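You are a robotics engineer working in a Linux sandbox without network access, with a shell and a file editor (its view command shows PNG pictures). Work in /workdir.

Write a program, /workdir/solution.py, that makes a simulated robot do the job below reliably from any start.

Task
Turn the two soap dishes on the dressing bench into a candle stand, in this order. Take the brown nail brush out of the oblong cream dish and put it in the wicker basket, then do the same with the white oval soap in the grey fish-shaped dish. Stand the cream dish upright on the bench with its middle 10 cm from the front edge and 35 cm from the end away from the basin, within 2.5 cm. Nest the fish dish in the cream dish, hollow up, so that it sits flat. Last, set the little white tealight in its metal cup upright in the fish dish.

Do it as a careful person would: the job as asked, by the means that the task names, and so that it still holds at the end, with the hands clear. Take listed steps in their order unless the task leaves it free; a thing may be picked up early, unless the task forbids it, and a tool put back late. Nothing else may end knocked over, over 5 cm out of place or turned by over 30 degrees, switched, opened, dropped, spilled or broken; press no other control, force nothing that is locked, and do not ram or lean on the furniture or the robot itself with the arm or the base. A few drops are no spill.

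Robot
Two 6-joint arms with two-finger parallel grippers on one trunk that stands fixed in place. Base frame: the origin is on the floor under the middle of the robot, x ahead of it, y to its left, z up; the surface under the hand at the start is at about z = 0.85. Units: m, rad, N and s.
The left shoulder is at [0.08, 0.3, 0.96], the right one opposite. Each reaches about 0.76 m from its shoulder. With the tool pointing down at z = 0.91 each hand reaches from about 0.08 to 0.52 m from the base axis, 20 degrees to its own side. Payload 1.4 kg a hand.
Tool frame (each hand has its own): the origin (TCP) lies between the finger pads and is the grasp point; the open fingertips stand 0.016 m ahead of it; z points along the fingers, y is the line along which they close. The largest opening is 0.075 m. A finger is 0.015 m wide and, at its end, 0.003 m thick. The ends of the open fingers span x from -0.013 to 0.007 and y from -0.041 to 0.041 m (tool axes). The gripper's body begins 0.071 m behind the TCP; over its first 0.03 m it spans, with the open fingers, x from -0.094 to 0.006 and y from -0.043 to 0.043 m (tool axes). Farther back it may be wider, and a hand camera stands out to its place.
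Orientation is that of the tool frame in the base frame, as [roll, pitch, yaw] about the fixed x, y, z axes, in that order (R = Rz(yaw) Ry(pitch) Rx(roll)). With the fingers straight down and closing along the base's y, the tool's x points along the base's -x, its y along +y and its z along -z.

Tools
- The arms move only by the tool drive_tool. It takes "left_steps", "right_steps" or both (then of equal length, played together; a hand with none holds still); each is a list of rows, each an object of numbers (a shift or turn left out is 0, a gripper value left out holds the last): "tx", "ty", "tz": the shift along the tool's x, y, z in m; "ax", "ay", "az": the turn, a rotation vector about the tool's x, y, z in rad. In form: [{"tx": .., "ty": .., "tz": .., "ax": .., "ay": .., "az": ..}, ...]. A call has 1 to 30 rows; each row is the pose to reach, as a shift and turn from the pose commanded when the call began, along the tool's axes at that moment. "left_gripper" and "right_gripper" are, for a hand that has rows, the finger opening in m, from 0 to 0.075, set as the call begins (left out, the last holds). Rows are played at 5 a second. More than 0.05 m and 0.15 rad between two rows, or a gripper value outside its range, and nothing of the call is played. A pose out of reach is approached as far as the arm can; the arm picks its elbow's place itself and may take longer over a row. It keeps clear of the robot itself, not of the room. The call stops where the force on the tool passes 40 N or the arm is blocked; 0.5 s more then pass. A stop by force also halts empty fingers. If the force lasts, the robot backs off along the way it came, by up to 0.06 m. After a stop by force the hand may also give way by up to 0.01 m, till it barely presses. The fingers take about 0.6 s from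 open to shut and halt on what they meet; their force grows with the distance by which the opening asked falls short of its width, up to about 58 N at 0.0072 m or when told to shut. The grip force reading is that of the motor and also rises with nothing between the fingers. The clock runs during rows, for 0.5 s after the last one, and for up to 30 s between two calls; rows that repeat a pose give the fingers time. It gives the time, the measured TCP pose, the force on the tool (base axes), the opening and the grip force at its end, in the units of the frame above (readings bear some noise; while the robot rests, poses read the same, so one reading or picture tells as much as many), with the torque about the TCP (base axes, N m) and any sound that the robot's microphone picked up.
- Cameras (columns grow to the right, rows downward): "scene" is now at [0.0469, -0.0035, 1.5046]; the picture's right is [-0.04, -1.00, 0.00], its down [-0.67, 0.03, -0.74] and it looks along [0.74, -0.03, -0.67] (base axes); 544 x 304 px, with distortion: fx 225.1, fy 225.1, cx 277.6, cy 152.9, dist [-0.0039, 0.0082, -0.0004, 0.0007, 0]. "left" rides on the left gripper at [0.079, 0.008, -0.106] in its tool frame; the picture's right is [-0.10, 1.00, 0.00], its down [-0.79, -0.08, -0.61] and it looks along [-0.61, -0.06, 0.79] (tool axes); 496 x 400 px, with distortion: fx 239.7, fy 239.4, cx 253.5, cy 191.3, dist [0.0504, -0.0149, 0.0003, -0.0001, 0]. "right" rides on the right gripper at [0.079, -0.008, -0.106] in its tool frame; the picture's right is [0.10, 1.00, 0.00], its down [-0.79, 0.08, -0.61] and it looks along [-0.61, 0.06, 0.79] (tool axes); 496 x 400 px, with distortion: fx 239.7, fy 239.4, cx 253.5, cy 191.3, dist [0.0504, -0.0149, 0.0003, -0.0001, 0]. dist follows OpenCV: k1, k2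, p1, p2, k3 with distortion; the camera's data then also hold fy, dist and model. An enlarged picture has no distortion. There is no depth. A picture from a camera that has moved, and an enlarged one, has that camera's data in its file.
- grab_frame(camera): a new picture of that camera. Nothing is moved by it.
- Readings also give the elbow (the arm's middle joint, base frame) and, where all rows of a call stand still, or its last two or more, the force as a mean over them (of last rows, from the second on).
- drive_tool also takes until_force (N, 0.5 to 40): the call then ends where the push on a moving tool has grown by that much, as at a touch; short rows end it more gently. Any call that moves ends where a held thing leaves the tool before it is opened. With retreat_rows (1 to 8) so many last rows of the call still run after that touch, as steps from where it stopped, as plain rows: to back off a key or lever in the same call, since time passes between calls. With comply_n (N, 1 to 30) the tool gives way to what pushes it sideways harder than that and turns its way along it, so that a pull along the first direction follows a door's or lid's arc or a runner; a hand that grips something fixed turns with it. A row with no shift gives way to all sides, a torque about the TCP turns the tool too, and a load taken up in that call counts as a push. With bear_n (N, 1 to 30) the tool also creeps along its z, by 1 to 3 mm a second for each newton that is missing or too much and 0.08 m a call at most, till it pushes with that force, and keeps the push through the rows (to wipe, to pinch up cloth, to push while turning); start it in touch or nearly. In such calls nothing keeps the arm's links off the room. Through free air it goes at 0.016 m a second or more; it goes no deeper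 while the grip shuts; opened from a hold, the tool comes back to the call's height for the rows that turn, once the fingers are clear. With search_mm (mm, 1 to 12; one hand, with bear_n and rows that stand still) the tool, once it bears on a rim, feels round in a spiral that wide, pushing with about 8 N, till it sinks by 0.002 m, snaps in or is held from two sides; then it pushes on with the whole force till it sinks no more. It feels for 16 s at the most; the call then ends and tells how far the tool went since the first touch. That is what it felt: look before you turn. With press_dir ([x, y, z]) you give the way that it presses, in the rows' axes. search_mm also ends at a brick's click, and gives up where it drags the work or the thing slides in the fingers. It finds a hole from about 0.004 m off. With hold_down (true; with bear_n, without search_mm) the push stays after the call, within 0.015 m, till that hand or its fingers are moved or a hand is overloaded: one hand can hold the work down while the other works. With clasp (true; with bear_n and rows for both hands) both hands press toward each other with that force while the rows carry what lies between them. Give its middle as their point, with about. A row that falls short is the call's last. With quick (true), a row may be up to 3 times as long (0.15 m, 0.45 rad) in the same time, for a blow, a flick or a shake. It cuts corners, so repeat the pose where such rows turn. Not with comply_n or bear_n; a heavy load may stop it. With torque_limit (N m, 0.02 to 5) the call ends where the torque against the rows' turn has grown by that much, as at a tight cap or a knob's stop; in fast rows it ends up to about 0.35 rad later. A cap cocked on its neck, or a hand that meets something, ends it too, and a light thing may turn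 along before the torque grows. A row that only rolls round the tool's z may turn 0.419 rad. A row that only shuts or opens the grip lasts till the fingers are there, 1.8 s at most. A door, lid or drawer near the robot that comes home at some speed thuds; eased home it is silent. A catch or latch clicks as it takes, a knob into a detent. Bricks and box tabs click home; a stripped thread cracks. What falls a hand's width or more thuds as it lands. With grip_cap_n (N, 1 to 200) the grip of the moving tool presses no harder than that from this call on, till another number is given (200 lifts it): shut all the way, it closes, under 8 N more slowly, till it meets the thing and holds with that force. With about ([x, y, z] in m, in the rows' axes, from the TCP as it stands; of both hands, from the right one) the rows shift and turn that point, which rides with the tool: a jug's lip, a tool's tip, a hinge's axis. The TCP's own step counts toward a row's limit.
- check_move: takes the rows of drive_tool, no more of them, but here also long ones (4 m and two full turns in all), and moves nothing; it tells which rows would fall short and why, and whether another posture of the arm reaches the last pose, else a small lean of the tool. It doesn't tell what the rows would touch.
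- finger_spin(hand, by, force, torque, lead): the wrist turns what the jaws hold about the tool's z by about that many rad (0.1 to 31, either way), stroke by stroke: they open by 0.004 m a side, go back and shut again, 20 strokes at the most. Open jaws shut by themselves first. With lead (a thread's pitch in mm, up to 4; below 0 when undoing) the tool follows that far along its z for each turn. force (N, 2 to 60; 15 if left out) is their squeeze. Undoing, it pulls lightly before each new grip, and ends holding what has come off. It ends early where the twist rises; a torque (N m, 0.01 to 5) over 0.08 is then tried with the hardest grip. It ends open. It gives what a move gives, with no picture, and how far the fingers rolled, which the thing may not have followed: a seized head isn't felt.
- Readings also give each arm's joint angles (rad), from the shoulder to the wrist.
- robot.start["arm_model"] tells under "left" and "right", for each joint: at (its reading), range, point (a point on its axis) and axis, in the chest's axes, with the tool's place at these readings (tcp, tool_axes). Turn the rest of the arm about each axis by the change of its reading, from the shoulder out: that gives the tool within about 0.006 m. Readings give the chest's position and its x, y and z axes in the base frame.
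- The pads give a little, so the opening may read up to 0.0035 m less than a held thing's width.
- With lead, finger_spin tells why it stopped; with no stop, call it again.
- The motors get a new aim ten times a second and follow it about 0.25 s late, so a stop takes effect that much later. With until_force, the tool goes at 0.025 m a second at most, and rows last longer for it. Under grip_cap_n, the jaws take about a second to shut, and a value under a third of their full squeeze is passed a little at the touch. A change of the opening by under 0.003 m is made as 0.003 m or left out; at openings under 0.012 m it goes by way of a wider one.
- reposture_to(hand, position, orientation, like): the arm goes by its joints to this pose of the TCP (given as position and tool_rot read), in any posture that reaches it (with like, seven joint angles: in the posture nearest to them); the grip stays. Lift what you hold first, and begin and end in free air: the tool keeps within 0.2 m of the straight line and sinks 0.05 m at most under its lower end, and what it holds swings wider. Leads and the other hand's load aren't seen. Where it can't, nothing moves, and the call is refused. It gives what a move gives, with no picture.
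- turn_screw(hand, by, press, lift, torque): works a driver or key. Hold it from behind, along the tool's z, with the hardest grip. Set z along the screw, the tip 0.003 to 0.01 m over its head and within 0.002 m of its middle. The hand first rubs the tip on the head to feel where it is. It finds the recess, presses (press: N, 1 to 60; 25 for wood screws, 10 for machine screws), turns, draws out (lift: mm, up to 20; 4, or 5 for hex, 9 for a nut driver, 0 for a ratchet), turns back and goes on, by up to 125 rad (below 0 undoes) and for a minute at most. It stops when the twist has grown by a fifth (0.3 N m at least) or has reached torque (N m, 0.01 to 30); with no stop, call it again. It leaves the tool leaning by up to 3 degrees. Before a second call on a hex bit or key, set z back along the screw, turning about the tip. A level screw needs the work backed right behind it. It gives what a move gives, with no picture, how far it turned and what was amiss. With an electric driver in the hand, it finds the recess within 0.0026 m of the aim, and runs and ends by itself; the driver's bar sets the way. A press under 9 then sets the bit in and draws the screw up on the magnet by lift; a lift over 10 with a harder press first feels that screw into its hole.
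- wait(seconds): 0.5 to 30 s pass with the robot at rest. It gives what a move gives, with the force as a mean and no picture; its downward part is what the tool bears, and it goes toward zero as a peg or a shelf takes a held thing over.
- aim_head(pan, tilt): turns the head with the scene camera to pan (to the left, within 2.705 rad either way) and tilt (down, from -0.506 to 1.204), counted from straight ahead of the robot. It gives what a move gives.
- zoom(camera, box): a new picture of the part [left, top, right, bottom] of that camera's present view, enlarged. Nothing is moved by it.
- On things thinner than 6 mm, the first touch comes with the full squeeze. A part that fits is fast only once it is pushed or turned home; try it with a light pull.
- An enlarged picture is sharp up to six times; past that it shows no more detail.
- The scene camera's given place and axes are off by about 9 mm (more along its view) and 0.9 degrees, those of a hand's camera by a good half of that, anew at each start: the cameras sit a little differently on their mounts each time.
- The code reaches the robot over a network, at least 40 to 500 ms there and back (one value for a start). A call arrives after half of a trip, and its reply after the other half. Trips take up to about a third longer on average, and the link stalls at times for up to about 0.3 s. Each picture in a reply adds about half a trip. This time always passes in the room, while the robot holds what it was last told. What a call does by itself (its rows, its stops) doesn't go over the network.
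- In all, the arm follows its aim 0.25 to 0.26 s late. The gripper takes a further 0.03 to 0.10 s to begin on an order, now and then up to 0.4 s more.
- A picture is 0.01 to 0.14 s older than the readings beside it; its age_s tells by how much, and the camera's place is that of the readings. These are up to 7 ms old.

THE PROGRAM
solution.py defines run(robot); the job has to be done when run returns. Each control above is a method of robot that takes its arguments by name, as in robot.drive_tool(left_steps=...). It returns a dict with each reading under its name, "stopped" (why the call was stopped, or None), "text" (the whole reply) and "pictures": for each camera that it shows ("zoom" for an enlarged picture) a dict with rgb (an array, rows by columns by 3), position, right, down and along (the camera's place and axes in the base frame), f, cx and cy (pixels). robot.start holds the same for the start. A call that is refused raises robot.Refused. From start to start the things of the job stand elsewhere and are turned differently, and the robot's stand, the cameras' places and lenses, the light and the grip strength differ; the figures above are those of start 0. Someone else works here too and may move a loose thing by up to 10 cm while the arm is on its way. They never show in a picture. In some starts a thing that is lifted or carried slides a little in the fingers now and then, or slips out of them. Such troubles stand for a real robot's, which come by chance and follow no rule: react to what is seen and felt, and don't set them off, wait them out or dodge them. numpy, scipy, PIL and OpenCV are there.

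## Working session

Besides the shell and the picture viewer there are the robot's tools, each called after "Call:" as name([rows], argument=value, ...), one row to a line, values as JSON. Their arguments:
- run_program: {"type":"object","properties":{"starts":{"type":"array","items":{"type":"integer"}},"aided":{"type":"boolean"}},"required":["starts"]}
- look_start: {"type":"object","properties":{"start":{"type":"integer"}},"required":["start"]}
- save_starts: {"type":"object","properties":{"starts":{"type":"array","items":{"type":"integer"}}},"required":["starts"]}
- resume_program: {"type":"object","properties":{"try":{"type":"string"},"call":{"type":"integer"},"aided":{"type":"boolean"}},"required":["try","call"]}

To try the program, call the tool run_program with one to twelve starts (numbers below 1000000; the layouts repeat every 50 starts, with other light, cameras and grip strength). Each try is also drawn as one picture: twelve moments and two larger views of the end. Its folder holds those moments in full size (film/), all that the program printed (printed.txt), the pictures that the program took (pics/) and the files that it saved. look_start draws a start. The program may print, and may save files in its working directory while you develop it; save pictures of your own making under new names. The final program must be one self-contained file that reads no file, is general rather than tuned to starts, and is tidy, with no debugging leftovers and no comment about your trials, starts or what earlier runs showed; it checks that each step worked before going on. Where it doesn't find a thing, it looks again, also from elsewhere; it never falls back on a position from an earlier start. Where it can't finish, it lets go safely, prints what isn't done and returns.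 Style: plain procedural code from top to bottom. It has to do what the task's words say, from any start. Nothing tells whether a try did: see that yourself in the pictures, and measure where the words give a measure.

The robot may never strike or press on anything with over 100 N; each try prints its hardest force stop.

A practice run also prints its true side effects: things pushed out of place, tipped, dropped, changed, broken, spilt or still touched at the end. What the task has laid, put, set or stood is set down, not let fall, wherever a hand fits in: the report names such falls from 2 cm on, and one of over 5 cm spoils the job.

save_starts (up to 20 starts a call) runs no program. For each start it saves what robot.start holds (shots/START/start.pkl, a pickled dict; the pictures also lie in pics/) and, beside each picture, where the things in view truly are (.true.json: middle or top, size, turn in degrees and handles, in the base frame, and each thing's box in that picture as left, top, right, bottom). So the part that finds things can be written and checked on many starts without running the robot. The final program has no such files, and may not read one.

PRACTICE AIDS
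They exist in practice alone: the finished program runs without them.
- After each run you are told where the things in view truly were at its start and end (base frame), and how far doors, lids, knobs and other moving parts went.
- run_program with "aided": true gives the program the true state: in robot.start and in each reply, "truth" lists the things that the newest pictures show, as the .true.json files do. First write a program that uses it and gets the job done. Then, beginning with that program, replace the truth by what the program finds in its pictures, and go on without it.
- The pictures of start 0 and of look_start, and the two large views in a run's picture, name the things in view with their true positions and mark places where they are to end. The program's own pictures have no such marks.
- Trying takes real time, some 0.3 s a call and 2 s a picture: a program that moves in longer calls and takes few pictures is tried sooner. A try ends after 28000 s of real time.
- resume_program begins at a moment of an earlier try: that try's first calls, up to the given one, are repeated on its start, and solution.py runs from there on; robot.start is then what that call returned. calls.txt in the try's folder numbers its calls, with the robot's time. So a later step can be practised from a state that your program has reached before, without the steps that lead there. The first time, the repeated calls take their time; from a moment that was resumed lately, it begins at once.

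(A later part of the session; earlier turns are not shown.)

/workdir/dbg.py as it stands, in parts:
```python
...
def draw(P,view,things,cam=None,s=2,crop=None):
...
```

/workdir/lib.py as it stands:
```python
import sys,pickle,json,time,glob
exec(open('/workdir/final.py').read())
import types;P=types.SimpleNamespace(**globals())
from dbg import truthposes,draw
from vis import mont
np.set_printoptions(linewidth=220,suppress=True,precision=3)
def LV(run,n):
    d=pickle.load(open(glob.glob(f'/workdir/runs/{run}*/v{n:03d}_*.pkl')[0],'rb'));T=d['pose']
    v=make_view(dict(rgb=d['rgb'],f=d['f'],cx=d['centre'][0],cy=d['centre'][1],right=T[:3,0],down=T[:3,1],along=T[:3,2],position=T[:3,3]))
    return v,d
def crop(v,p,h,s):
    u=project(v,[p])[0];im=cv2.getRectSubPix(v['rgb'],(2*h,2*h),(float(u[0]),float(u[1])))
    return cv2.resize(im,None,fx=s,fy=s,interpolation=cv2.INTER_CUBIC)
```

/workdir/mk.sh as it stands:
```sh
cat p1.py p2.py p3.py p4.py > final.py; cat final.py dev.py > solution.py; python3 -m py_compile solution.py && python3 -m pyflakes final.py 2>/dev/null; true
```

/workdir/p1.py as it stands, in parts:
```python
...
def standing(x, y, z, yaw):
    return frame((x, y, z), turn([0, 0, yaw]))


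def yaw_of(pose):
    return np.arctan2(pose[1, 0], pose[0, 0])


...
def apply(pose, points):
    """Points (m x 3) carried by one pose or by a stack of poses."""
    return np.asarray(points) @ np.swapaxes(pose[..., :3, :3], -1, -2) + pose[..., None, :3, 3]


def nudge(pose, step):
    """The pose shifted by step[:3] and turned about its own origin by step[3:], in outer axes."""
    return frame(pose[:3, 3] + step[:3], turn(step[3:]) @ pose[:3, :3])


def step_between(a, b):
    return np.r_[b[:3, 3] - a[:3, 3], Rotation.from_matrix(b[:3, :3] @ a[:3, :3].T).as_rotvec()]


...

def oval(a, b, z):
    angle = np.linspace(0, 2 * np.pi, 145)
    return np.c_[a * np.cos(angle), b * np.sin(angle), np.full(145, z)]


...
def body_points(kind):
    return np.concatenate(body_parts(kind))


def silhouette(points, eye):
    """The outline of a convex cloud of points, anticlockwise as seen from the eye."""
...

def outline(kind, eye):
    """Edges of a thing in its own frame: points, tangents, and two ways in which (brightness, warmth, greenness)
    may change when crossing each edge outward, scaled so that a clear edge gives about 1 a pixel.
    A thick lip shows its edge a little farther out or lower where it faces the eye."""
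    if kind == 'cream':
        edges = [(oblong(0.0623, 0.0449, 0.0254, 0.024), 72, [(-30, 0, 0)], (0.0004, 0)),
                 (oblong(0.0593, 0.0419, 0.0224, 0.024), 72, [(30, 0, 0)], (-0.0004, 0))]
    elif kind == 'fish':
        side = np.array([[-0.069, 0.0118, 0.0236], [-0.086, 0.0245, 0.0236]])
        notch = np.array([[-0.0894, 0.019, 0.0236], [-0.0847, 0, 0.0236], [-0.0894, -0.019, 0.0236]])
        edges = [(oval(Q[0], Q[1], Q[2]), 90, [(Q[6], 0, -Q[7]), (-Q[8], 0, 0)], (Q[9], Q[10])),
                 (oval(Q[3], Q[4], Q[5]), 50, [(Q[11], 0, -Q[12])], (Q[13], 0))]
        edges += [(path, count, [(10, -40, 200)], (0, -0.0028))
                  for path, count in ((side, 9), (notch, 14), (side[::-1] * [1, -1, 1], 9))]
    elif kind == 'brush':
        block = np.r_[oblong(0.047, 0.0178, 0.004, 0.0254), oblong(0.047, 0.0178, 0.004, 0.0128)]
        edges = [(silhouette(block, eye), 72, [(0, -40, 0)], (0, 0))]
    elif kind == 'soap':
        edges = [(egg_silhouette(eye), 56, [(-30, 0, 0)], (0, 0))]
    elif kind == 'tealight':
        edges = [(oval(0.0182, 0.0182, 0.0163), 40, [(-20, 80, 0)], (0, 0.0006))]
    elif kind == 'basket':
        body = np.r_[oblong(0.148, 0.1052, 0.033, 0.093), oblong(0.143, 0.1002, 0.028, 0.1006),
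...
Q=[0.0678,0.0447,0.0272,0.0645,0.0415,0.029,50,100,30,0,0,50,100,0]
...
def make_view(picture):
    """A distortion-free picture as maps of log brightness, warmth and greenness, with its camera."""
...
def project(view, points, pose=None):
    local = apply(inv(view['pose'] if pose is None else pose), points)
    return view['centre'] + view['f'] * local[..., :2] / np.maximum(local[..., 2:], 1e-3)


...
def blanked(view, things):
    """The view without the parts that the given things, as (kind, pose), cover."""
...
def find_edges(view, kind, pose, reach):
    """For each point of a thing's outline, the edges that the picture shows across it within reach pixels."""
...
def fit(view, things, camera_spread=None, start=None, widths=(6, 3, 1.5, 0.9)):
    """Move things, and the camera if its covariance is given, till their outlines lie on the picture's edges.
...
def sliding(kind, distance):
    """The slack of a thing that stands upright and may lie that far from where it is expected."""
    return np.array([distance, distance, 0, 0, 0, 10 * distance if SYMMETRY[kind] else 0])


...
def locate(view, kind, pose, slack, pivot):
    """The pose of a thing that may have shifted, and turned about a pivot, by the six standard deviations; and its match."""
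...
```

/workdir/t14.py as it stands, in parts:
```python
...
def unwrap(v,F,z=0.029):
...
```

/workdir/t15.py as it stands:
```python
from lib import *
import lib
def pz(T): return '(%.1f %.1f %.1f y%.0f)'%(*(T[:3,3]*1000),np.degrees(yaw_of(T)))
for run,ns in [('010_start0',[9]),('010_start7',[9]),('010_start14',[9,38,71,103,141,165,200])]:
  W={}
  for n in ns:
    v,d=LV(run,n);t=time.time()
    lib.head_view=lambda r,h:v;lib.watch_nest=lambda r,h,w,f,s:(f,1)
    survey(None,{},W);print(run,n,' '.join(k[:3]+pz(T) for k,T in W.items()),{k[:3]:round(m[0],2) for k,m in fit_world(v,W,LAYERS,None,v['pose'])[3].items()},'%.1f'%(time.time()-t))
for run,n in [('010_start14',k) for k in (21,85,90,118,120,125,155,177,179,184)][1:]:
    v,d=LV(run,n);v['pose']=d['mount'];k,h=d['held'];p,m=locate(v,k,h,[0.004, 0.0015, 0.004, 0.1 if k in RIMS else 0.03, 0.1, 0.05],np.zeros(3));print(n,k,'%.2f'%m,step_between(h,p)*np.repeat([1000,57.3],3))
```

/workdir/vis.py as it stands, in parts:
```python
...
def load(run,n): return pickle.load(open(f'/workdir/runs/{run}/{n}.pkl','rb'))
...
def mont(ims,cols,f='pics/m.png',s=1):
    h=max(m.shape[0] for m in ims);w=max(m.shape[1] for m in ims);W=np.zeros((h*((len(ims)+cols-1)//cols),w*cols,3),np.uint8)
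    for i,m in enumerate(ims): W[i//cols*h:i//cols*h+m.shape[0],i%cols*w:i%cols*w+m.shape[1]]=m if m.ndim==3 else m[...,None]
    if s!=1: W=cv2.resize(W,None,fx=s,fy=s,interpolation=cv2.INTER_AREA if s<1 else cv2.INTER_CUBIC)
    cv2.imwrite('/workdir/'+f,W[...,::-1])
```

```bash
cd /workdir; grep -l "D2.pkl\|D.pkl" t*.py; cat t7.py | head -40; python3 - <<'EOF'
import pickle
D=pickle.load(open('/workdir/D2.pkl','rb'))
e=D[0];print(e[2].keys(),e[3].keys(),e[4],e[6],len(e[5]))
print([(d[0][4:],d[1]) for d in D if 'fish' in d[4]][:100])
EOF
```

```text
t1.py
t10.py
t2.py
t3.py
t4.py
t5.py
t6.py
t7.py
t8.py
t9.py
import p1 as P,time
from p1 import *
from dbg import *
D=pickle.load(open('D2.pkl','rb'))
for run,n,c,r,things,p,m,C in D:
    if n not in('s_l','s_r','left_1','right_1'): continue
    v=make_view(c);v['pose']=p[0];o=[]
    for (k,T,_),mm in zip(things,m):
        if k=='bench':
            if n=='s_l': B=find_bench_corner(v);o.append('bench %s'%(None if B is None else (step_between(T,B)[[0,1,5]]*1000).round()))
            continue
        if n[0]!='s' and mm[1]<0.7: continue
        t=time.time();lo,hi=((0.3,-0.45),(0.8,0.45)) if n[0]=='s' else (T[:2,3]-0.12,T[:2,3]+0.12)
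        f=search(v,k,T[2,3],lo,hi);d=[np.linalg.norm(h[1][:2,3]-T[:2,3]) for h in f]
        good=[h[0] for h,x in zip(f,d) if x<0.006];bad=[h[0] for h,x in zip(f,d) if x>=0.006]
        o.append('%s(%.1f) %.2f/%.2f %.0fmm %.1fs'%(k[:4],mm[1],max(good+[0]),max(bad+[0]),d[0]*1000,time.time()-t))
    print(run[9:],n,' | '.join(o))
dict_keys(['position', 'right', 'down', 'along', 'f', 'cx', 'cy', 'age_s', 'rgb']) dict_keys(['stopped', 'text', 'clock', 'left_position', 'left_tool_rot', 'left_ft_force', 'left_moment', 'left_grip_width', 'left_gripper_force', 'left_joint angles', 'left_elbow', 'right_position', 'right_tool_rot', 'right_ft_force', 'right_moment', 'right_grip_width', 'right_gripper_force', 'right_joint angles', 'right_elbow', "left joints allow a turn about the tool's z of", 'chest position', 'chest axes', 'head pan, tilt', 'truth', 'pictures']) [('cream', array([[ 1.0000000e+00,  2.4492936e-16,  0.0000000e+00,  5.1000000e-01],
       [-2.4492936e-16,  1.0000000e+00,  0.0000000e+00, -8.0000000e-02],
       [ 0.0000000e+00,  0.0000000e+00,  1.0000000e+00,  8.5000000e-01],
       [ 0.0000000e+00,  0.0000000e+00,  0.0000000e+00,  1.0000000e+00]]), array([0.0004, 0.0004, 0.    , 0.    , 0.    , 0.    ])), ('fish', array([[ 1.0000000e+00,  2.4492936e-16,  0.0000000e+00,  5.1000000e-01],
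       [-2.4492936e-16,  1.0000000e+00,  0.0000000e+00,  2.0000000e-01],
       [ 0.0000000e+00,  0.0000000e+00,  1.0000000e+00,  8.5000000e-01],
       [ 0.0000000e+00,  0.0000000e+00,  0.0000000e+00,  1.0000000e+00]]), array([0.0004, 0.0004, 0.    , 0.    , 0.    , 0.    ])), ('brush', array([[ 1.0000000e+00,  2.4492936e-16,  0.0000000e+00,  5.1000000e-01],
       [-2.4492936e-16,  1.0000000e+00,  0.0000000e+00, -8.0000000e-02],
       [ 0.0000000e+00,  0.0000000e+00,  1.0000000e+00,  8.6200000e-01],
       [ 0.0000000e+00,  0.0000000e+00,  0.0000000e+00,  1.0000000e+00]]), array([0.0004, 0.0004, 0.    , 0.    , 0.    , 0.    ])), ('soap', array([[1.   , 0.   , 0.   , 0.51 ],
       [0.   , 1.   , 0.   , 0.2  ],
       [0.   , 0.   , 1.   , 0.854],
       [0.   , 0.   , 0.   , 1.   ]]), array([0.0004, 0.0004, 0.    , 0.    , 0.    , 0.    ])), ('tealight', array([[ 0.51503807,  0.8571673 ,  0.        ,  0.523     ],
       [-0.8571673 ,  0.51503807,  0.        , -0.244     ],
       [ 0.        ,  0.        ,  1.        ,  0.85      ],
       [ 0.        ,  0.        ,  0.        ,  1.        ]]), array([0.0004, 0.0004, 0.    , 0.    , 0.    , 0.    ])), ('bench', array([[1.  , 0.  , 0.  , 0.4 ],
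       [0.  , 1.  , 0.  , 0.41],
       [0.  , 0.  , 1.  , 0.85],
       [0.  , 0.  , 0.  , 1.  ]]), array([0.0004, 0.0004, 0.    , 0.    , 0.    , 0.    ])), ('basket', array([[ 2.22044605e-16,  1.00000000e+00,  0.00000000e+00,
         7.00000000e-01],
       [-1.00000000e+00,  2.22044605e-16, -0.00000000e+00,
         6.00000000e-02],
       [-0.00000000e+00,  0.00000000e+00,  1.00000000e+00,
         8.50000000e-01],
       [ 0.00000000e+00,  0.00000000e+00,  0.00000000e+00,
         1.00000000e+00]]), array([0.0004, 0.0004, 0.    , 0.    , 0.    , 0.005 ]))] [(np.float64(0.9088414135788507), np.float64(0.6597222222222222)), (np.float64(0.752464950737945), np.float64(1.0)), (np.float64(0.7890601474988999), np.float64(1.0)), (np.float64(0.9785281055542183), np.float64(1.0)), (np.float64(0.0), np.float64(0.0)), (np.float64(0.9646186994670588), np.float64(0.6416666666666667)), (np.float64(0.7824503880653626), np.float64(0.7))] 8
[]
```

```bash
cd /workdir; cat > t16.py <<'EOF'
from lib import *
import lib
from scipy.optimize import minimize
D=pickle.load(open('D2.pkl','rb'));V=[]
for run,n,c,r,things,p,m,C in D:
    v=make_view(c);v['pose']=p[0]
    for (k,T,_),mm in zip(things,m):
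        if k=='fish' and mm[1]>0.6 and mm[0]>0.45: V.append((run[4:]+n,blanked(v,[(k2,T2) for k2,T2,_ in things if k2=='soap']),T))
print(len(V),[a for a,_,_ in V])
def crop_view(v,T):
    u=project(v,apply(T,body_points('fish')));lo=np.maximum(u.min(0).astype(int)-20,0);hi=u.max(0).astype(int)+20
    return dict(v,centre=v['centre']-lo,**{k:np.ascontiguousarray(v[k][lo[1]:hi[1],lo[0]:hi[0]]) for k in('rgb','maps','free')})
V=[(a,crop_view(v,T),T) for a,v,T in V]
hv,hd=LV('010_start14',103)
for t in 'ad':
    v=make_view(pickle.load(open(f'runs/016_start14/{t}.pkl','rb')));v['pose']=hv['pose'];V.append(('zoom'+t,v,standing(0.388,0.0635,0.865,np.radians(-1))))
pickle.dump(V,open('V.pkl','wb'))
from t14 import unwrap
mont([unwrap(v,T)[:,:720] for a,v,T in V[::2]],2)
EOF
export OMP_NUM_THREADS=1; python3 t16.py
```

```text
44 ['start0s_l', 'start0s_fish', 'start0left_1', 'start0left_2', 'start0left_4', 'start0left_7', 'start0left_10', 'start0right_0', 'start0right_2', 'start0right_3', 'start0right_4', 'start0right_5', 'start0right_7', 'start0right_8', 'start0right_9', 'start0right_10', 'start0right_11', 'start3s_l', 'start3s_r', 'start3s_fish', 'start3left_1', 'start3left_4', 'start3left_7', 'start3left_10', 'start3left_11', 'start3right_1', 'start3right_2', 'start3right_3', 'start3right_5', 'start3right_8', 'start3right_9', 'start3right_11', 'start14s_l', 'start14s_fish', 'start14left_1', 'start14left_4', 'start14left_7', 'start14left_10', 'start14right_1', 'start14right_2', 'start14right_5', 'start14right_7', 'start14right_8', 'start14right_11']
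```

View /workdir/pics/m.png

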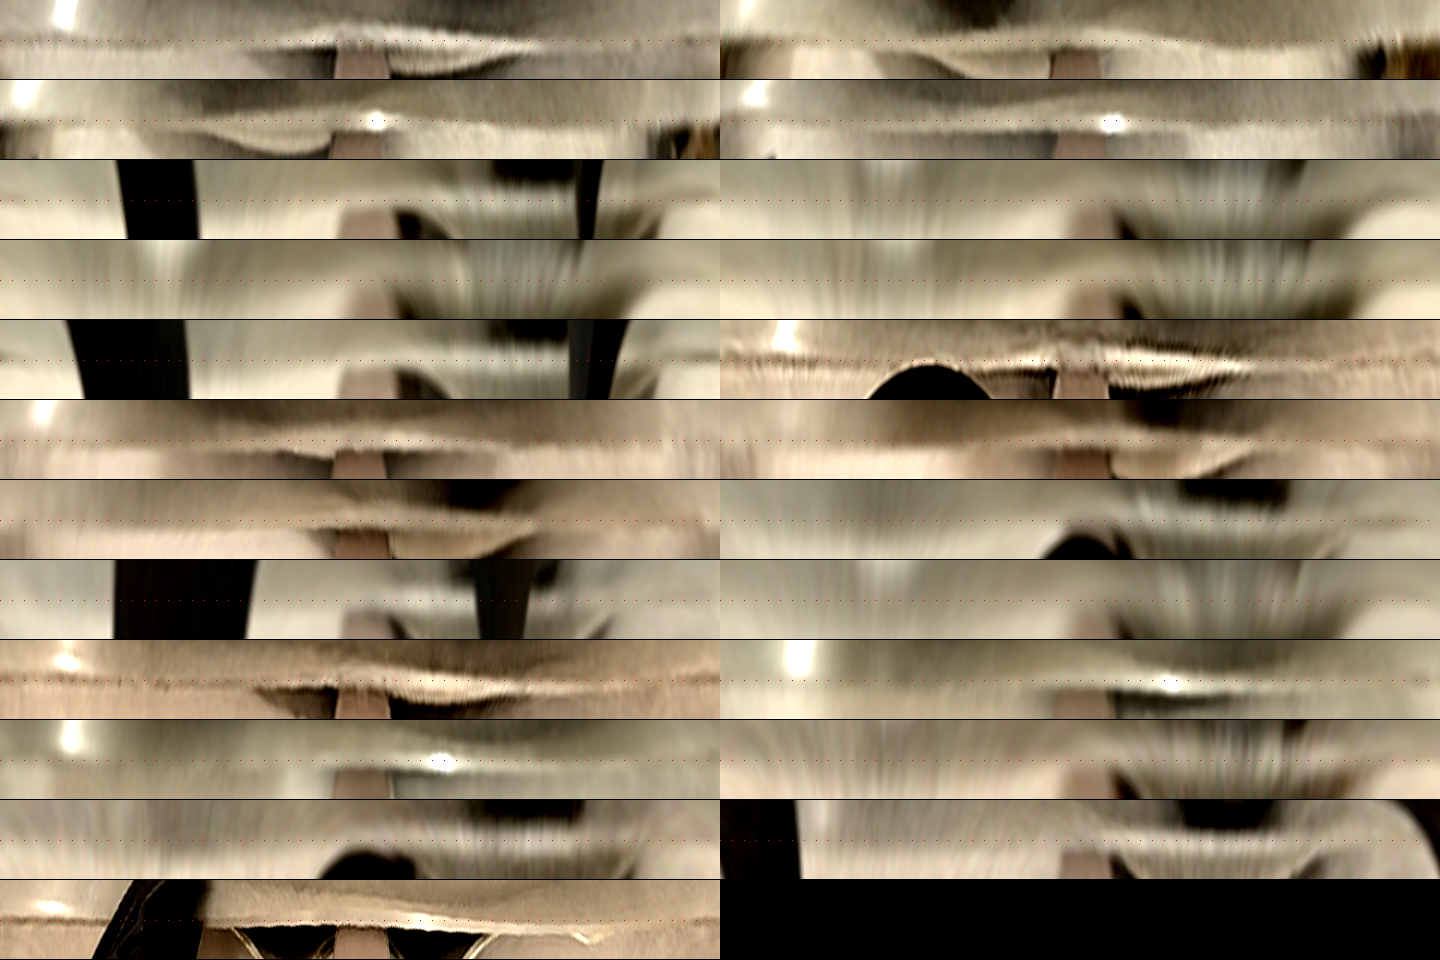

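```bash
cd /workdir; python3 - <<'EOF'
s=open('p1.py').read()
a=s.index("        side = np.array([[-0.069");b=s.index("    elif kind == 'brush':")
s=s[:a]+'''        side = np.array([[-0.069, Q[0], Q[1]], [-0.086, Q[2], Q[1]]])
        notch = np.array([[-Q[3], 0.019, Q[1]], [-Q[4], 0, Q[1]], [-Q[3], -0.019, Q[1]]])
        bowl = np.r_[oval(Q[5], Q[6], Q[7]), oval(Q[8], Q[9], Q[10]), oval(Q[11], Q[12], Q[13]), oval(Q[14], Q[15], Q[16])]
        edges = [(silhouette(bowl, eye), 90, [(Q[21]*1e4, 0, -Q[22]*1e4), (-Q[23]*1e4, Q[24]*1e4, 0)], (0, 0)),
                 (oval(Q[17], Q[18], Q[19]), 50, [(Q[25]*1e4, 0, -Q[26]*1e4)], (Q[20], 0))]
        edges += [(path, count, [(10, -40, 200), (Q[28]*1e4, Q[29]*1e4, Q[30]*1e4)], (0, Q[27]))
                  for path, count in ((side, 9), (notch, 14), (side[::-1] * [1, -1, 1], 9))]
'''+s[b:]
import re
s=re.sub(r'\nQ=\[.*\]\n','\nQ=[.0118,.0236,.0245,.0894,.0847, .0678,.0447,.0275, .0665,.0435,.022, .062,.040,.012, .052,.033,.004, .0645,.0415,.029,0, .005,.01,.003,0,.005,.01, -.0028,.001,-.004,.02]\n',s)
open('p1.py','w').write(s)
EOF
sh mk.sh; cat > t17.py <<'EOF'
from lib import *
import lib
from scipy.optimize import minimize
V=pickle.load(open('V.pkl','rb'))
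res=np.array([v['f']/np.linalg.norm(v['pose'][:3,3]-T[:3,3])/1000 for a,v,T in V]);w=np.minimum(res,1.5)**2;w/=w.sum()
def score(q):
    lib.Q[:]=list(q);o=[]
    for a,v,T in V:
        e=find_edges(v,'fish',T,3);o.append((e['strength']*np.exp(-e['where']**2/2)).max(1).sum()/max(e['seen'].sum(),1))
    return np.array(o)@w
def errors():
    rng=np.random.default_rng(0);E=[]
    for a,v,T in V:
        T0=nudge(T,rng.normal(0,1,6)*[0.002,0.002,0,0,0,0.02]);p,m,_=fit(v,[('fish',T0,sliding('fish',0.005))]);e=step_between(T,p[1])[[0,1,5]]*[1000,1000,57.3]
        F,m2=locate(v,'fish',T0,[0.003,0.003,0.0005,0.02,0.1,0.03],apply(T0,[[0,0,0.029]])[0]);E.append(np.r_[e,m[0][0],step_between(T,F)[[0,3,4]]*[1000,57.3,57.3]])
    E=np.array(E);print('mean',w@E,'rms',np.sqrt(w@E**2));return E
if __name__=='__main__':
    q=np.array(lib.Q);print(score(q));errors();geo=[i for i in range(21) if i not in(10,13,16)]+[27]
    for rnd,st in enumerate([0.001,0.001,0.0005,0.0005,0.0003,0.0002]):
        best=score(q)
        for i in geo:
            for sg in(1,-1):
                while True:
                    q2=q.copy();q2[i]+=sg*st;s=score(q2)
                    if s>best+1e-4: q,best=q2,s
                    else: break
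        print(best,flush=True)
    score(q);print([round(float(x),4) for x in q]);E=errors()
    for (a,v,T),e,r in zip(V,E,res):
        if r>0.75: print(a,'%.1f'%r,e.round(1))
EOF
export OMP_NUM_THREADS=1; time python3 t17.py
```

```text
0.5256296078886489
mean [0.412 0.555 0.334 0.593 0.217 0.731 0.136] rms [1.085 1.721 1.45  0.599 0.835 1.466 2.366]
0.6726298637871536
0.6935398880641216
0.717213740249741
0.7205817806332482
0.7251596248981844
0.7285547896860999
[0.0123, 0.0239, 0.0247, 0.0894, 0.0847, 0.068, 0.0464, 0.0285, 0.0645, 0.0445, 0.022, 0.06, 0.041, 0.012, 0.0538, 0.034, 0.004, 0.0655, 0.0448, 0.0305, -0.0007, 0.005, 0.01, 0.003, 0.0, 0.005, 0.01, -0.0023, 0.001, -0.004, 0.02]
mean [ 0.078  0.023  0.07   0.758  0.358  0.183 -0.025] rms [0.346 0.486 0.526 0.761 1.124 0.553 1.089]
start0s_l 0.8 [ 0.  -0.2  0.   0.8  0.1  0.5 -0. ]
start0s_fish 1.7 [-0.   0.1 -0.2  0.8  0.1 -0.3 -0. ]
start0left_1 0.9 [-0.2  0.3  0.   0.7  0.1  0.2 -0.3]
start0left_2 0.8 [-0.1  0.1 -0.1  0.8 -0.5  0.3  0.5]
start0left_4 0.9 [-0.2  0.3  0.   0.8  0.5  0.3 -0.8]
start0left_7 0.9 [ 0.3 -0.2  0.1  0.8  0.4 -0.4 -0.5]
start0left_10 0.9 [-0.6  0.3  0.7  0.8 -0.8  0.5  0.4]
start3s_fish 1.4 [-0.  -0.1 -0.3  0.8  0.  -0.2  0. ]
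start3left_1 0.9 [-0.   0.1  0.1  0.8  0.2  0.5 -0.2]
start3left_4 0.8 [ 0.   0.6  0.1  0.8  0.5  0.5 -0.8]
start3left_7 0.8 [-0.1 -0.3  0.   0.8  0.4 -0.1 -0.5]
start3left_10 0.8 [ 0.2  0.4 -0.1  0.7  0.1  0.4  0.1]
start3left_11 0.8 [-0.2  0.   0.1  0.7 -0.6  0.2  0.1]
start3right_8 0.8 [ 1.2 -0.1  0.7  0.7  1.   0.4 -0.4]
start14s_l 0.8 [ 0.2 -0.2 -0.2  0.8  0.1  0.6  0.1]
start14s_fish 1.8 [ 0.1  0.  -0.2  0.7  0.2 -0.4  0.3]
start14left_1 0.9 [ 0.1 -0.3 -0.2  0.7  0.6 -0.1 -0.9]
start14left_4 0.9 [-0.1  0.6  0.5  0.7  0.2  0.7 -0.5]
start14left_7 0.9 [-0.2 -0.5 -0.6  0.6  0.1 -1.1 -0.5]
start14left_10 0.9 [-0.1 -0.4 -0.3  0.7  0.1 -0.2 -0.4]
zooma 1.7 [ 0.1 -0.7 -0.2  0.7  0.2  0.9 -0.1]
zoomd 1.7 [ 0.2 -0.6 -0.2  0.7  0.4  1.2 -0.3]
real	0m31.724s
user	0m31.324s
sys	0m0.380s
```

```bash
cd /workdir; python3 - <<'EOF'
import re
s=open('p1.py').read()
s=re.sub(r'\nQ=\[.*\]\n','\nQ=[0.0123, 0.0239, 0.0247, 0.0894, 0.0847, 0.068, 0.0455, 0.0285, 0.0645, 0.0435, 0.022, 0.06, 0.040, 0.012, 0.0538, 0.034, 0.004, 0.0645, 0.0425, 0.0295, 0, 0.005, 0.01, 0.003, 0.0, 0.005, 0.01, -0.0023, 0.001, -0.004, 0.02, 0.001,0]\n',s)
s=s.replace('''def oval(a, b, z):
    angle = np.linspace(0, 2 * np.pi, 145)
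    return np.c_[a * np.cos(angle), b * np.sin(angle), np.full(145, z)]''','''def oval(a, b, z, bulge=0.0):
    angle = np.linspace(0, 2 * np.pi, 145)
    size = 1 + bulge * np.sin(2 * angle) ** 2
    return np.c_[a * size * np.cos(angle), b * size * np.sin(angle), np.full(145, z)]''')
for k in ('Q[7]','Q[10]','Q[13]','Q[16]','Q[19]'): s=s.replace(k+')',k+', Q[31]*20)')
open('p1.py','w').write(s)
EOF
sh mk.sh; sed -i 's/+\[27\]/+[27,31]/; s/if r>0.75:/if r>1.2:/' t17.py; export OMP_NUM_THREADS=1; python3 t17.py
```

```text
0.6278199262365113
mean [ 0.168  0.183  0.066  0.661 -0.315  0.487  0.908] rms [0.385 1.056 0.749 0.666 1.094 0.886 2.592]
0.6854808078729532
0.6934877033529635
0.7021086421022948
0.7164059438173361
0.7245319912794093
0.7259726463749885
[0.0123, 0.0239, 0.0247, 0.0894, 0.0847, 0.0678, 0.0456, 0.029, 0.0643, 0.045, 0.022, 0.0595, 0.041, 0.012, 0.0543, 0.0333, 0.004, 0.0653, 0.0445, 0.0307, -0.0005, 0.005, 0.01, 0.003, 0.0, 0.005, 0.01, -0.0023, 0.001, -0.004, 0.02, 0.0005, 0.0]
mean [ 0.005  0.075  0.091  0.74  -0.002  0.236  0.405] rms [0.31  0.346 0.479 0.744 0.865 0.665 2.261]
start0s_fish 1.7 [-0.1  0.2 -0.2  0.7 -0.2 -0.1  0.3]
start3s_fish 1.4 [-0.1 -0.  -0.4  0.7 -0.2 -0.1  0.2]
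start14s_fish 1.8 [ 0.   0.1 -0.2  0.7 -0.1 -0.3  0.4]
zooma 1.7 [-0.1 -0.1  0.2  0.7 -0.3  1.3  0.5]
zoomd 1.7 [ 0.2 -0.6 -0.2  0.6 -0.7  1.8  1. ]
```

```bash
cd /workdir; python3 - <<'EOF'
import re
s=open('p1.py').read()
s=re.sub(r'\nQ=\[.*\]\n','',s)
s=s.replace('''def oval(a, b, z, bulge=0.0):
    angle = np.linspace(0, 2 * np.pi, 145)
    size = 1 + bulge * np.sin(2 * angle) ** 2
    return np.c_[a * size * np.cos(angle), b * size * np.sin(angle), np.full(145, z)]''','''def oval(a, b, z):
    angle = np.linspace(0, 2 * np.pi, 145)
    return np.c_[a * np.cos(angle), b * np.sin(angle), np.full(145, z)]''')
a=s.index("        side = np.array([[-0.069");b=s.index("    elif kind == 'brush':")
s=s[:a]+'''        side = np.array([[-0.069, 0.0123, 0.0239], [-0.086, 0.0247, 0.0239]])
        notch = np.array([[-0.0894, 0.019, 0.0239], [-0.0847, 0, 0.0239], [-0.0894, -0.019, 0.0239]])
        bowl = np.r_[oval(0.068, 0.0462, 0.0285), oval(0.0645, 0.0447, 0.022), oval(0.06, 0.041, 0.012), oval(0.054, 0.0338, 0.004)]
        edges = [(silhouette(bowl, eye), 90, [(50, 0, -100), (-30, 0, 0)], (0, 0)),
                 (oval(0.0655, 0.0448, 0.0305), 50, [(50, 0, -100)], (-0.0007, 0))]
        edges += [(path, count, [(10, -40, 200)], (0, -0.0023))
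                  for path, count in ((side, 9), (notch, 14), (side[::-1] * [1, -1, 1], 9))]
'''+s[b:]
open('p1.py','w').write(s)
s=open('t15.py').read()
s+='''
for n in (103,141,165,200):
    v,d=LV('010_start14',n);F=d['world']['fish'];F=standing(*F[:2,3],0.864 if n>103 else 0.85,yaw_of(F))
    F,m=locate(v,'fish',F,[0.004, 0.004, 0.001, 0.03, 0.1, 0.05],apply(F,[[0,0,0.029]])[0]);print(n,pz(F),Rotation.from_matrix(F[:3,:3]).as_euler('xyz',degrees=True),m)
'''
open('t15.py','w').write(s)
EOF
sh mk.sh; export OMP_NUM_THREADS=1; python3 t15.py | sed 's/np.float64//g'
```

```text
010_start0 9 bas(692.9 41.0 850.0 y89) cre(500.9 -96.3 850.0 y179) fis(503.0 183.4 850.0 y-1) bru(502.1 -95.9 861.5 y179) soa(503.2 183.4 854.0 y-2) tea(512.8 -262.2 850.0 y0) {'bas': (0.73), 'cre': (0.93), 'fis': (0.79), 'bru': (0.84), 'soa': (0.98), 'tea': (0.96)} 4.7
010_start7 9 bas(694.2 100.7 850.0 y88) cre(459.7 -33.8 850.0 y-1) fis(463.8 244.5 850.0 y-0) bru(459.7 -33.4 861.5 y179) soa(463.8 244.5 854.0 y179) tea(421.8 -150.1 850.0 y-0) {'bas': (0.81), 'cre': (0.87), 'fis': (0.82), 'bru': (0.76), 'soa': (0.98), 'tea': (0.98)} 3.2
010_start14 9 bas(602.1 89.6 850.0 y88) cre(400.7 -78.6 850.0 y0) fis(400.4 200.8 850.0 y0) bru(400.8 -78.3 861.5 y0) soa(400.0 200.7 854.0 y-0) tea(406.6 -194.1 850.0 y0) {'bas': (0.82), 'cre': (0.88), 'fis': (0.79), 'bru': (0.81), 'soa': (0.98), 'tea': (0.98)} 4.9
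010_start14 38 bas(602.1 89.6 850.0 y88) cre(400.3 -78.6 850.0 y0) fis(400.4 200.7 850.0 y0) soa(400.0 200.7 854.0 y-0) tea(406.7 -194.0 850.0 y0) {'bas': (0.82), 'cre': (0.83), 'fis': (0.82), 'soa': (0.98), 'tea': (0.98)} 0.7
010_start14 71 bas(602.2 89.6 850.0 y88) cre(400.3 -78.6 850.0 y0) fis(400.3 200.6 850.0 y0) soa(567.4 52.4 858.0 y5) tea(406.7 -194.0 850.0 y0) {'bas': (0.82), 'cre': (0.83), 'fis': (0.76), 'tea': (0.98)} 1.1
010_start14 103 bas(602.1 89.6 850.0 y88) cre(388.0 64.2 850.0 y178) fis(400.2 200.6 850.0 y0) soa(567.4 52.4 858.0 y5) tea(406.7 -194.0 850.0 y0) {'bas': (0.82), 'cre': (0.82), 'fis': (0.78), 'tea': (0.98)} 1.3
010_start14 141 bas(602.1 89.6 850.0 y88) fis(387.9 67.0 864.0 y-1) soa(567.4 52.4 858.0 y5) tea(406.7 -194.0 850.0 y0) cre(388.5 65.8 850.0 y-1) {'bas': (0.82), 'fis': (0.59), 'tea': (0.98), 'cre': (0.77)} 2.3
010_start14 165 bas(602.1 89.6 850.0 y88) fis(388.2 66.7 864.0 y-1) soa(567.4 52.4 858.0 y5) tea(423.8 -133.1 850.0 y-0) cre(388.5 65.8 850.0 y-1) {'bas': (0.81), 'fis': (0.6), 'tea': (0.98), 'cre': (0.77)} 0.7
010_start14 200 bas(602.1 89.6 850.0 y88) fis(388.3 66.4 864.0 y-1) soa(567.4 52.4 858.0 y5) tea(392.9 63.8 868.0 y0) cre(388.6 65.8 850.0 y-1) {'bas': (0.82), 'fis': (0.62), 'tea': (0.75), 'cre': (0.75)} 0.7
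85 cream 0.67 [ 0.048 -0.125 -0.225  0.09   0.011  0.02 ]
90 cream 0.69 [ 0.015 -0.07  -0.121  0.061 -0.009  0.01 ]
118 fish 0.51 [-5.421 -1.215  1.042  0.704 -5.45  -1.891]
120 fish 0.56 [-0.265  2.056 -4.203 -0.832 -1.556 -0.24 ]
125 fish 0.62 [-0.104  0.956 -2.201 -0.415 -0.867 -0.076]
155 tealight 0.65 [-2.486 -1.001 -0.258 -0.474 -1.41   0.642]
177 tealight 0.82 [-0.423  0.403  0.078  0.345  2.991 -0.493]
179 tealight 0.82 [ 2.681 -0.145  3.121 -0.103 -2.198  0.033]
184 tealight 0.78 [ 2.104 -0.217  0.572 -0.308 -2.563  0.164]
103 (399.9 201.2 849.9 y0) [1.403 0.405 0.384] 0.8046212559986329
141 (390.0 68.3 861.9 y-1) [ 4.286 -1.048 -0.732] 0.6642657070586707
165 (390.4 68.0 862.1 y-1) [ 3.888 -1.549 -0.607] 0.6490836934860873
200 (389.2 68.2 862.7 y-1) [ 3.873 -0.471 -0.649] 0.6901113266098134
```

```bash
cd /workdir; cat > t18.py <<'EOF'
from lib import *
ims=[]
for run,n in [('010_start14',118),('010_start14',120),('010_start14',125)]:
    v,d=LV(run,n);v['pose']=d['mount'];k,h=d['held'];p,m=locate(v,k,h,[0.004, 0.0015, 0.004, 0.1, 0.1, 0.05],np.zeros(3))
    ims+=[draw(P,v,[(k,h)],s=2)[:560,100:640],draw(P,v,[(k,p)],s=2)[:560,100:640]]
mont(ims[::2]+ims[1::2],3)
EOF
python3 t18.py
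```

```text
(no output)
```

View /workdir/pics/m.png

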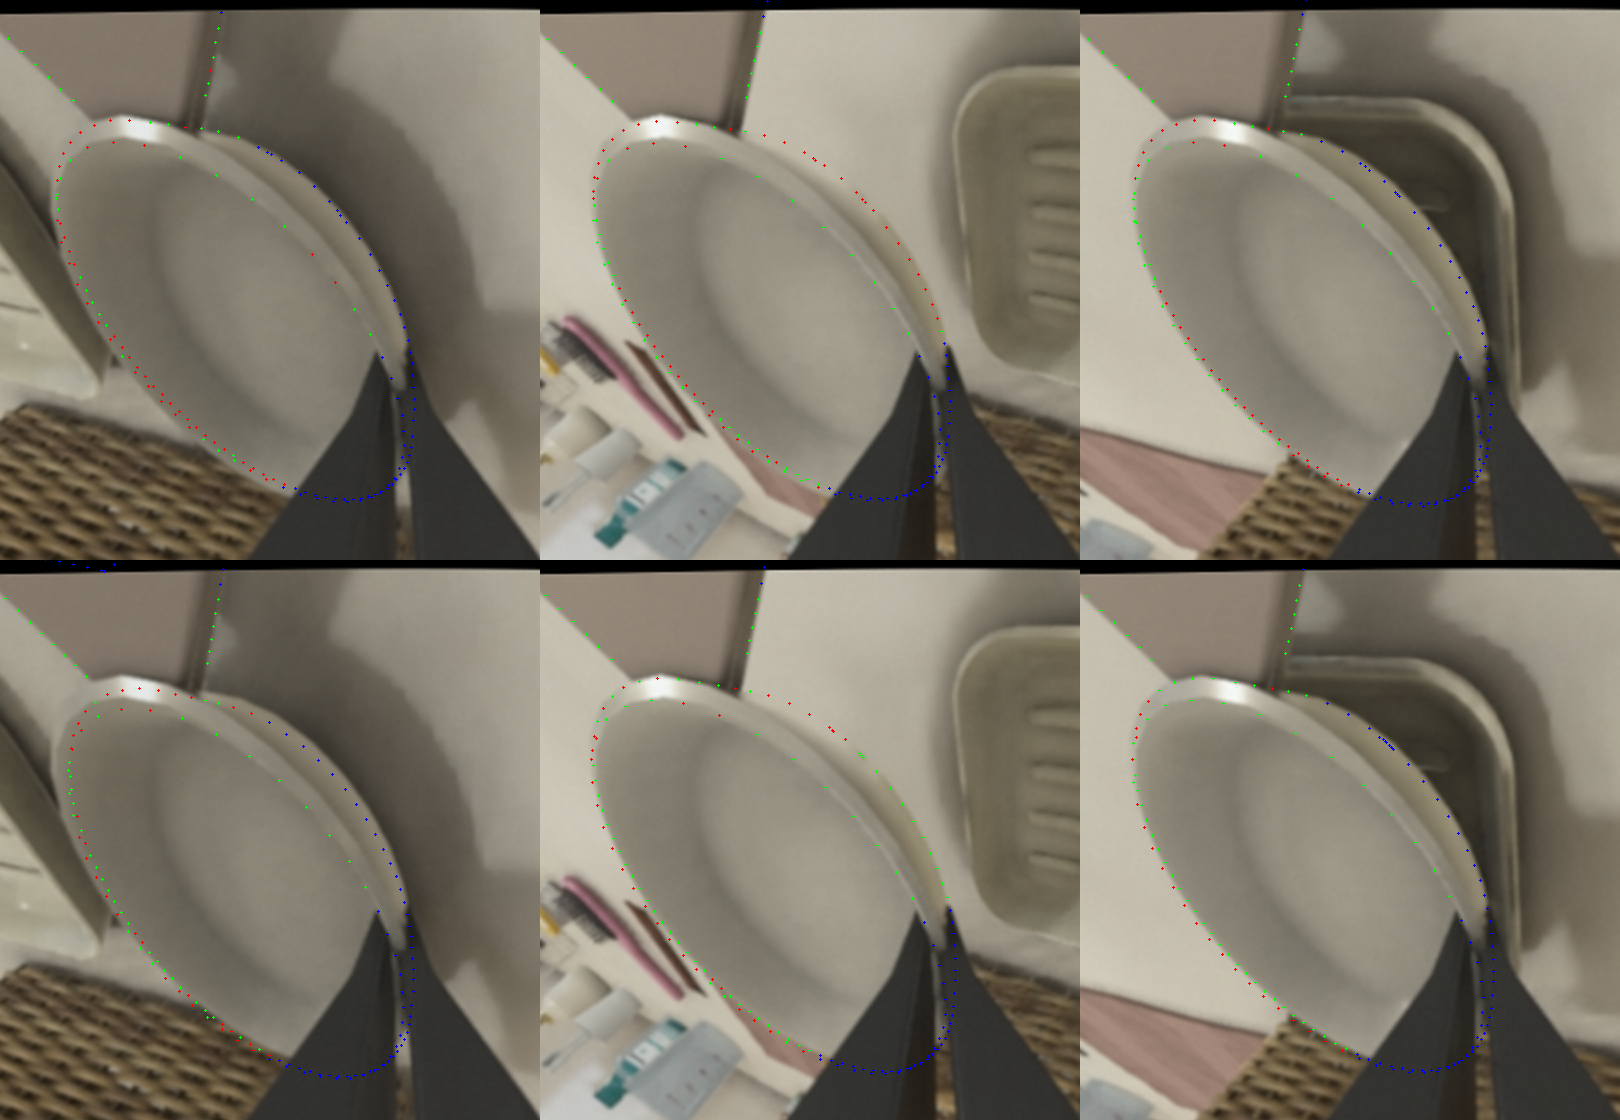

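```bash
cd /workdir; cp p1.py p1_keep.py; python3 - <<'EOF'
s=open('p1.py').read()
a=s.index("        side = np.array([[-0.069");b=s.index("    elif kind == 'brush':")
s=s[:a]+'''        side = np.array([[-0.069, Q[0], Q[1]], [-0.086, Q[2], Q[1]]])
        notch = np.array([[-Q[3], 0.019, Q[1]], [-Q[4], 0, Q[1]], [-Q[3], -0.019, Q[1]]])
        bowl = np.r_[oval(Q[5], Q[6], Q[7]), oval(Q[8], Q[9], 0.022), oval(Q[10], Q[11], 0.012), oval(Q[12], Q[13], 0.004), oval(Q[14], Q[15], Q[16])]
        near = np.arctan2(eye[1] * 0.045, eye[0] * 0.068) + np.linspace(-1.2, 1.2, 30)
        edges = [(silhouette(bowl, eye), 90, [(50, 0, -100), (-30, 0, 0)], (0, 0)),
                 (np.c_[Q[17] * np.cos(near), Q[18] * np.sin(near), np.full(30, Q[19])], 36, [(50, 0, -100)], (0, 0))]
        edges += [(path, count, [(10, -40, 200)], (0, Q[20]))
                  for path, count in ((side, 9), (notch, 14), (side[::-1] * [1, -1, 1], 9))]
'''+s[b:]
s=s.replace("def outline(kind, eye):","Q=[0.0123,0.0239,0.0247,0.0894,0.0847, .068,.0455,.0275, .0655,.044, .06,.041, .054,.0338, .0665,.0445,.0295, .0645,.042,.029, -.0023]\ndef outline(kind, eye):")
open('p1.py','w').write(s)
EOF
sh mk.sh; cat > t17.py <<'EOF'
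from lib import *
import lib
V=pickle.load(open('V.pkl','rb'));G=[]
grp=[]
for n in (118,120,125):
    v,d=LV('010_start14',n);v['pose']=d['mount'];grp.append(len(V));V.append(('hand%d'%n,v,None))
    if n==125: h=d['held'][1]
G.append([grp,h,np.array([1,1,1,1,1,1])])
for n in (106,111):
    v,d=LV('010_start14',n);G.append([[len(V)],d['world']['fish'],np.array([1,1,1,0,0,1])]);V.append(('near%d'%n,v,None))
z=[i for i,x in enumerate(V) if x[0].startswith('zoom')];G.append([z,V[z[0]][2],np.array([1,1,0,1,1,1])])
def poses():
    T=[x[2] for x in V]
    for g in G:
        for i in g[0]: T[i]=g[1]
    return T
res=np.array([v['f']/np.linalg.norm(v['pose'][:3,3]-T[:3,3])/1000 for (a,v,_),T in zip(V,poses())]);w=np.minimum(res,1.5)**2;w/=w.sum()
def one(v,T,k):
    e=find_edges(v,'fish',T,4);return (e['strength']*np.exp(-e['where']**2/2/k**2)).max(1).sum()/max(e['seen'].sum(),1)
def score(q,k):
    lib.Q[:]=list(q);return np.array([one(v,T,k) for (a,v,_),T in zip(V,poses())])@w
from scipy.optimize import minimize
def repose(k):
    for g in G:
        f=lambda x:-sum(one(V[i][1],nudge(g[1],x*g[2]*np.repeat([0.001,0.01],3)),k) for i in g[0])
        r=minimize(f,np.zeros(6),method='Nelder-Mead',options=dict(initial_simplex=np.r_[np.zeros((1,6)),np.eye(6)*k],maxfev=400));g[1]=nudge(g[1],r.x*g[2]*np.repeat([0.001,0.01],3))
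if __name__=='__main__':
    q=np.array(lib.Q)
    for st,k in [(0.001,2.5),(0.0005,2),(0.0005,1.5),(0.0003,1.2),(0.0002,1),(0.0002,1)]:
        repose(k);best=score(q,k)
        for i in range(len(q)):
            for sg in(1,-1):
                while True:
                    q2=q.copy();q2[i]+=sg*st;s=score(q2,k)
                    if s>best+2e-4: q,best=q2,s
                    else: break
        print(best,score(q,1),flush=True)
    print([round(float(x),4) for x in q]);print('inhand',step_between(h,G[0][1])*np.repeat([1000,57.3],3));rng=np.random.default_rng(0);E=[]
    for (a,v,_),T,r in zip(V,poses(),res):
        T0=nudge(T,rng.normal(0,1,6)*[0.002,0.002,0,0,0,0.02]);p,m,_=fit(v,[('fish',T0,sliding('fish',0.005))]);e=step_between(T,p[1])[[0,1,5]]*[1000,1000,57.3]
        F,m2=locate(v,'fish',T0,[0.003,0.003,0.0005,0.02,0.1,0.03],apply(T0,[[0,0,0.029]])[0]);e=np.r_[e,m[0][0],step_between(T,F)[[0,3,4]]*[1000,57.3,57.3]]
        if a.startswith('hand'):
            F,m2=locate(v,'fish',T0,[0.004, 0.0015, 0.004, 0.1, 0.1, 0.05],np.zeros(3));print(a,m2,step_between(T,F)*np.repeat([1000,57.3],3));e*=0
        elif r>1.2: print(a,'%.1f'%r,e.round(1))
        E.append(e)
    E=np.array(E);print('mean',w@E,'rms',np.sqrt(w@E**2));print(G[-1][1][:3,3],Rotation.from_matrix(G[-1][1][:3,:3]).as_euler('xyz',degrees=True))
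    mont([draw(P,V[i][1],[('fish',poses()[i])],s=2)[:560,100:640] for i in grp]+[draw(P,V[z[1]][1],[('fish',poses()[z[1]])],s=2)[50:610,260:800]],4)
EOF
export OMP_NUM_THREADS=1; time python3 t17.py
```

```text
0.8525711662744181 0.673160448837526
0.8329370783795786 0.6913827556976374
0.8050520847145664 0.72018465938807
0.776628927551326 0.7383617331277458
0.7538673216823601 0.7538673216823601
0.7575669742084729 0.7575669742084729
[0.0126, 0.0239, 0.0247, 0.0894, 0.0847, 0.068, 0.0465, 0.0282, 0.0648, 0.0445, 0.06, 0.0412, 0.054, 0.0338, 0.0667, 0.0445, 0.0295, 0.0653, 0.044, 0.0307, -0.0023]
inhand [ 0.432 -0.22  -0.879  0.53  -0.036  0.281]
start0s_fish 1.7 [ 0.   0.1 -0.1  0.8 -0.1  0.3  0.3]
start3s_fish 1.4 [ 0.1 -0.2 -0.3  0.8  0.2  0.1  0. ]
start14s_fish 1.8 [ 0.2  0.  -0.2  0.7  0.4 -0.2  0.1]
zooma 1.7 [-0.   0.   0.1  0.7 -0.   0.  -4.1]
zoomd 1.7 [-0.1  0.   0.1  0.8 -0.1  0.3  0.1]
hand118 0.7195138502509077 [-0.051 -0.387  0.403  0.31  -0.014 -0.023]
hand120 0.7302728916384235 [ 0.038  1.332 -1.74  -0.784 -0.261 -0.184]
hand125 0.8293460528105511 [-0.039  1.107 -1.425 -0.664 -0.278 -0.202]
near111 1.3 [ 0.  -0.1  0.1  0.6  0.1  0.6 -0.2]
mean [ 0.051  0.081  0.086  0.65   0.056  0.215 -0.228] rms [0.287 0.468 0.529 0.712 0.339 0.423 1.   ]
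[0.387 0.063 0.865] [ 1.183  1.222 -1.449]
real	0m57.735s
user	0m56.949s
sys	0m0.740s
```

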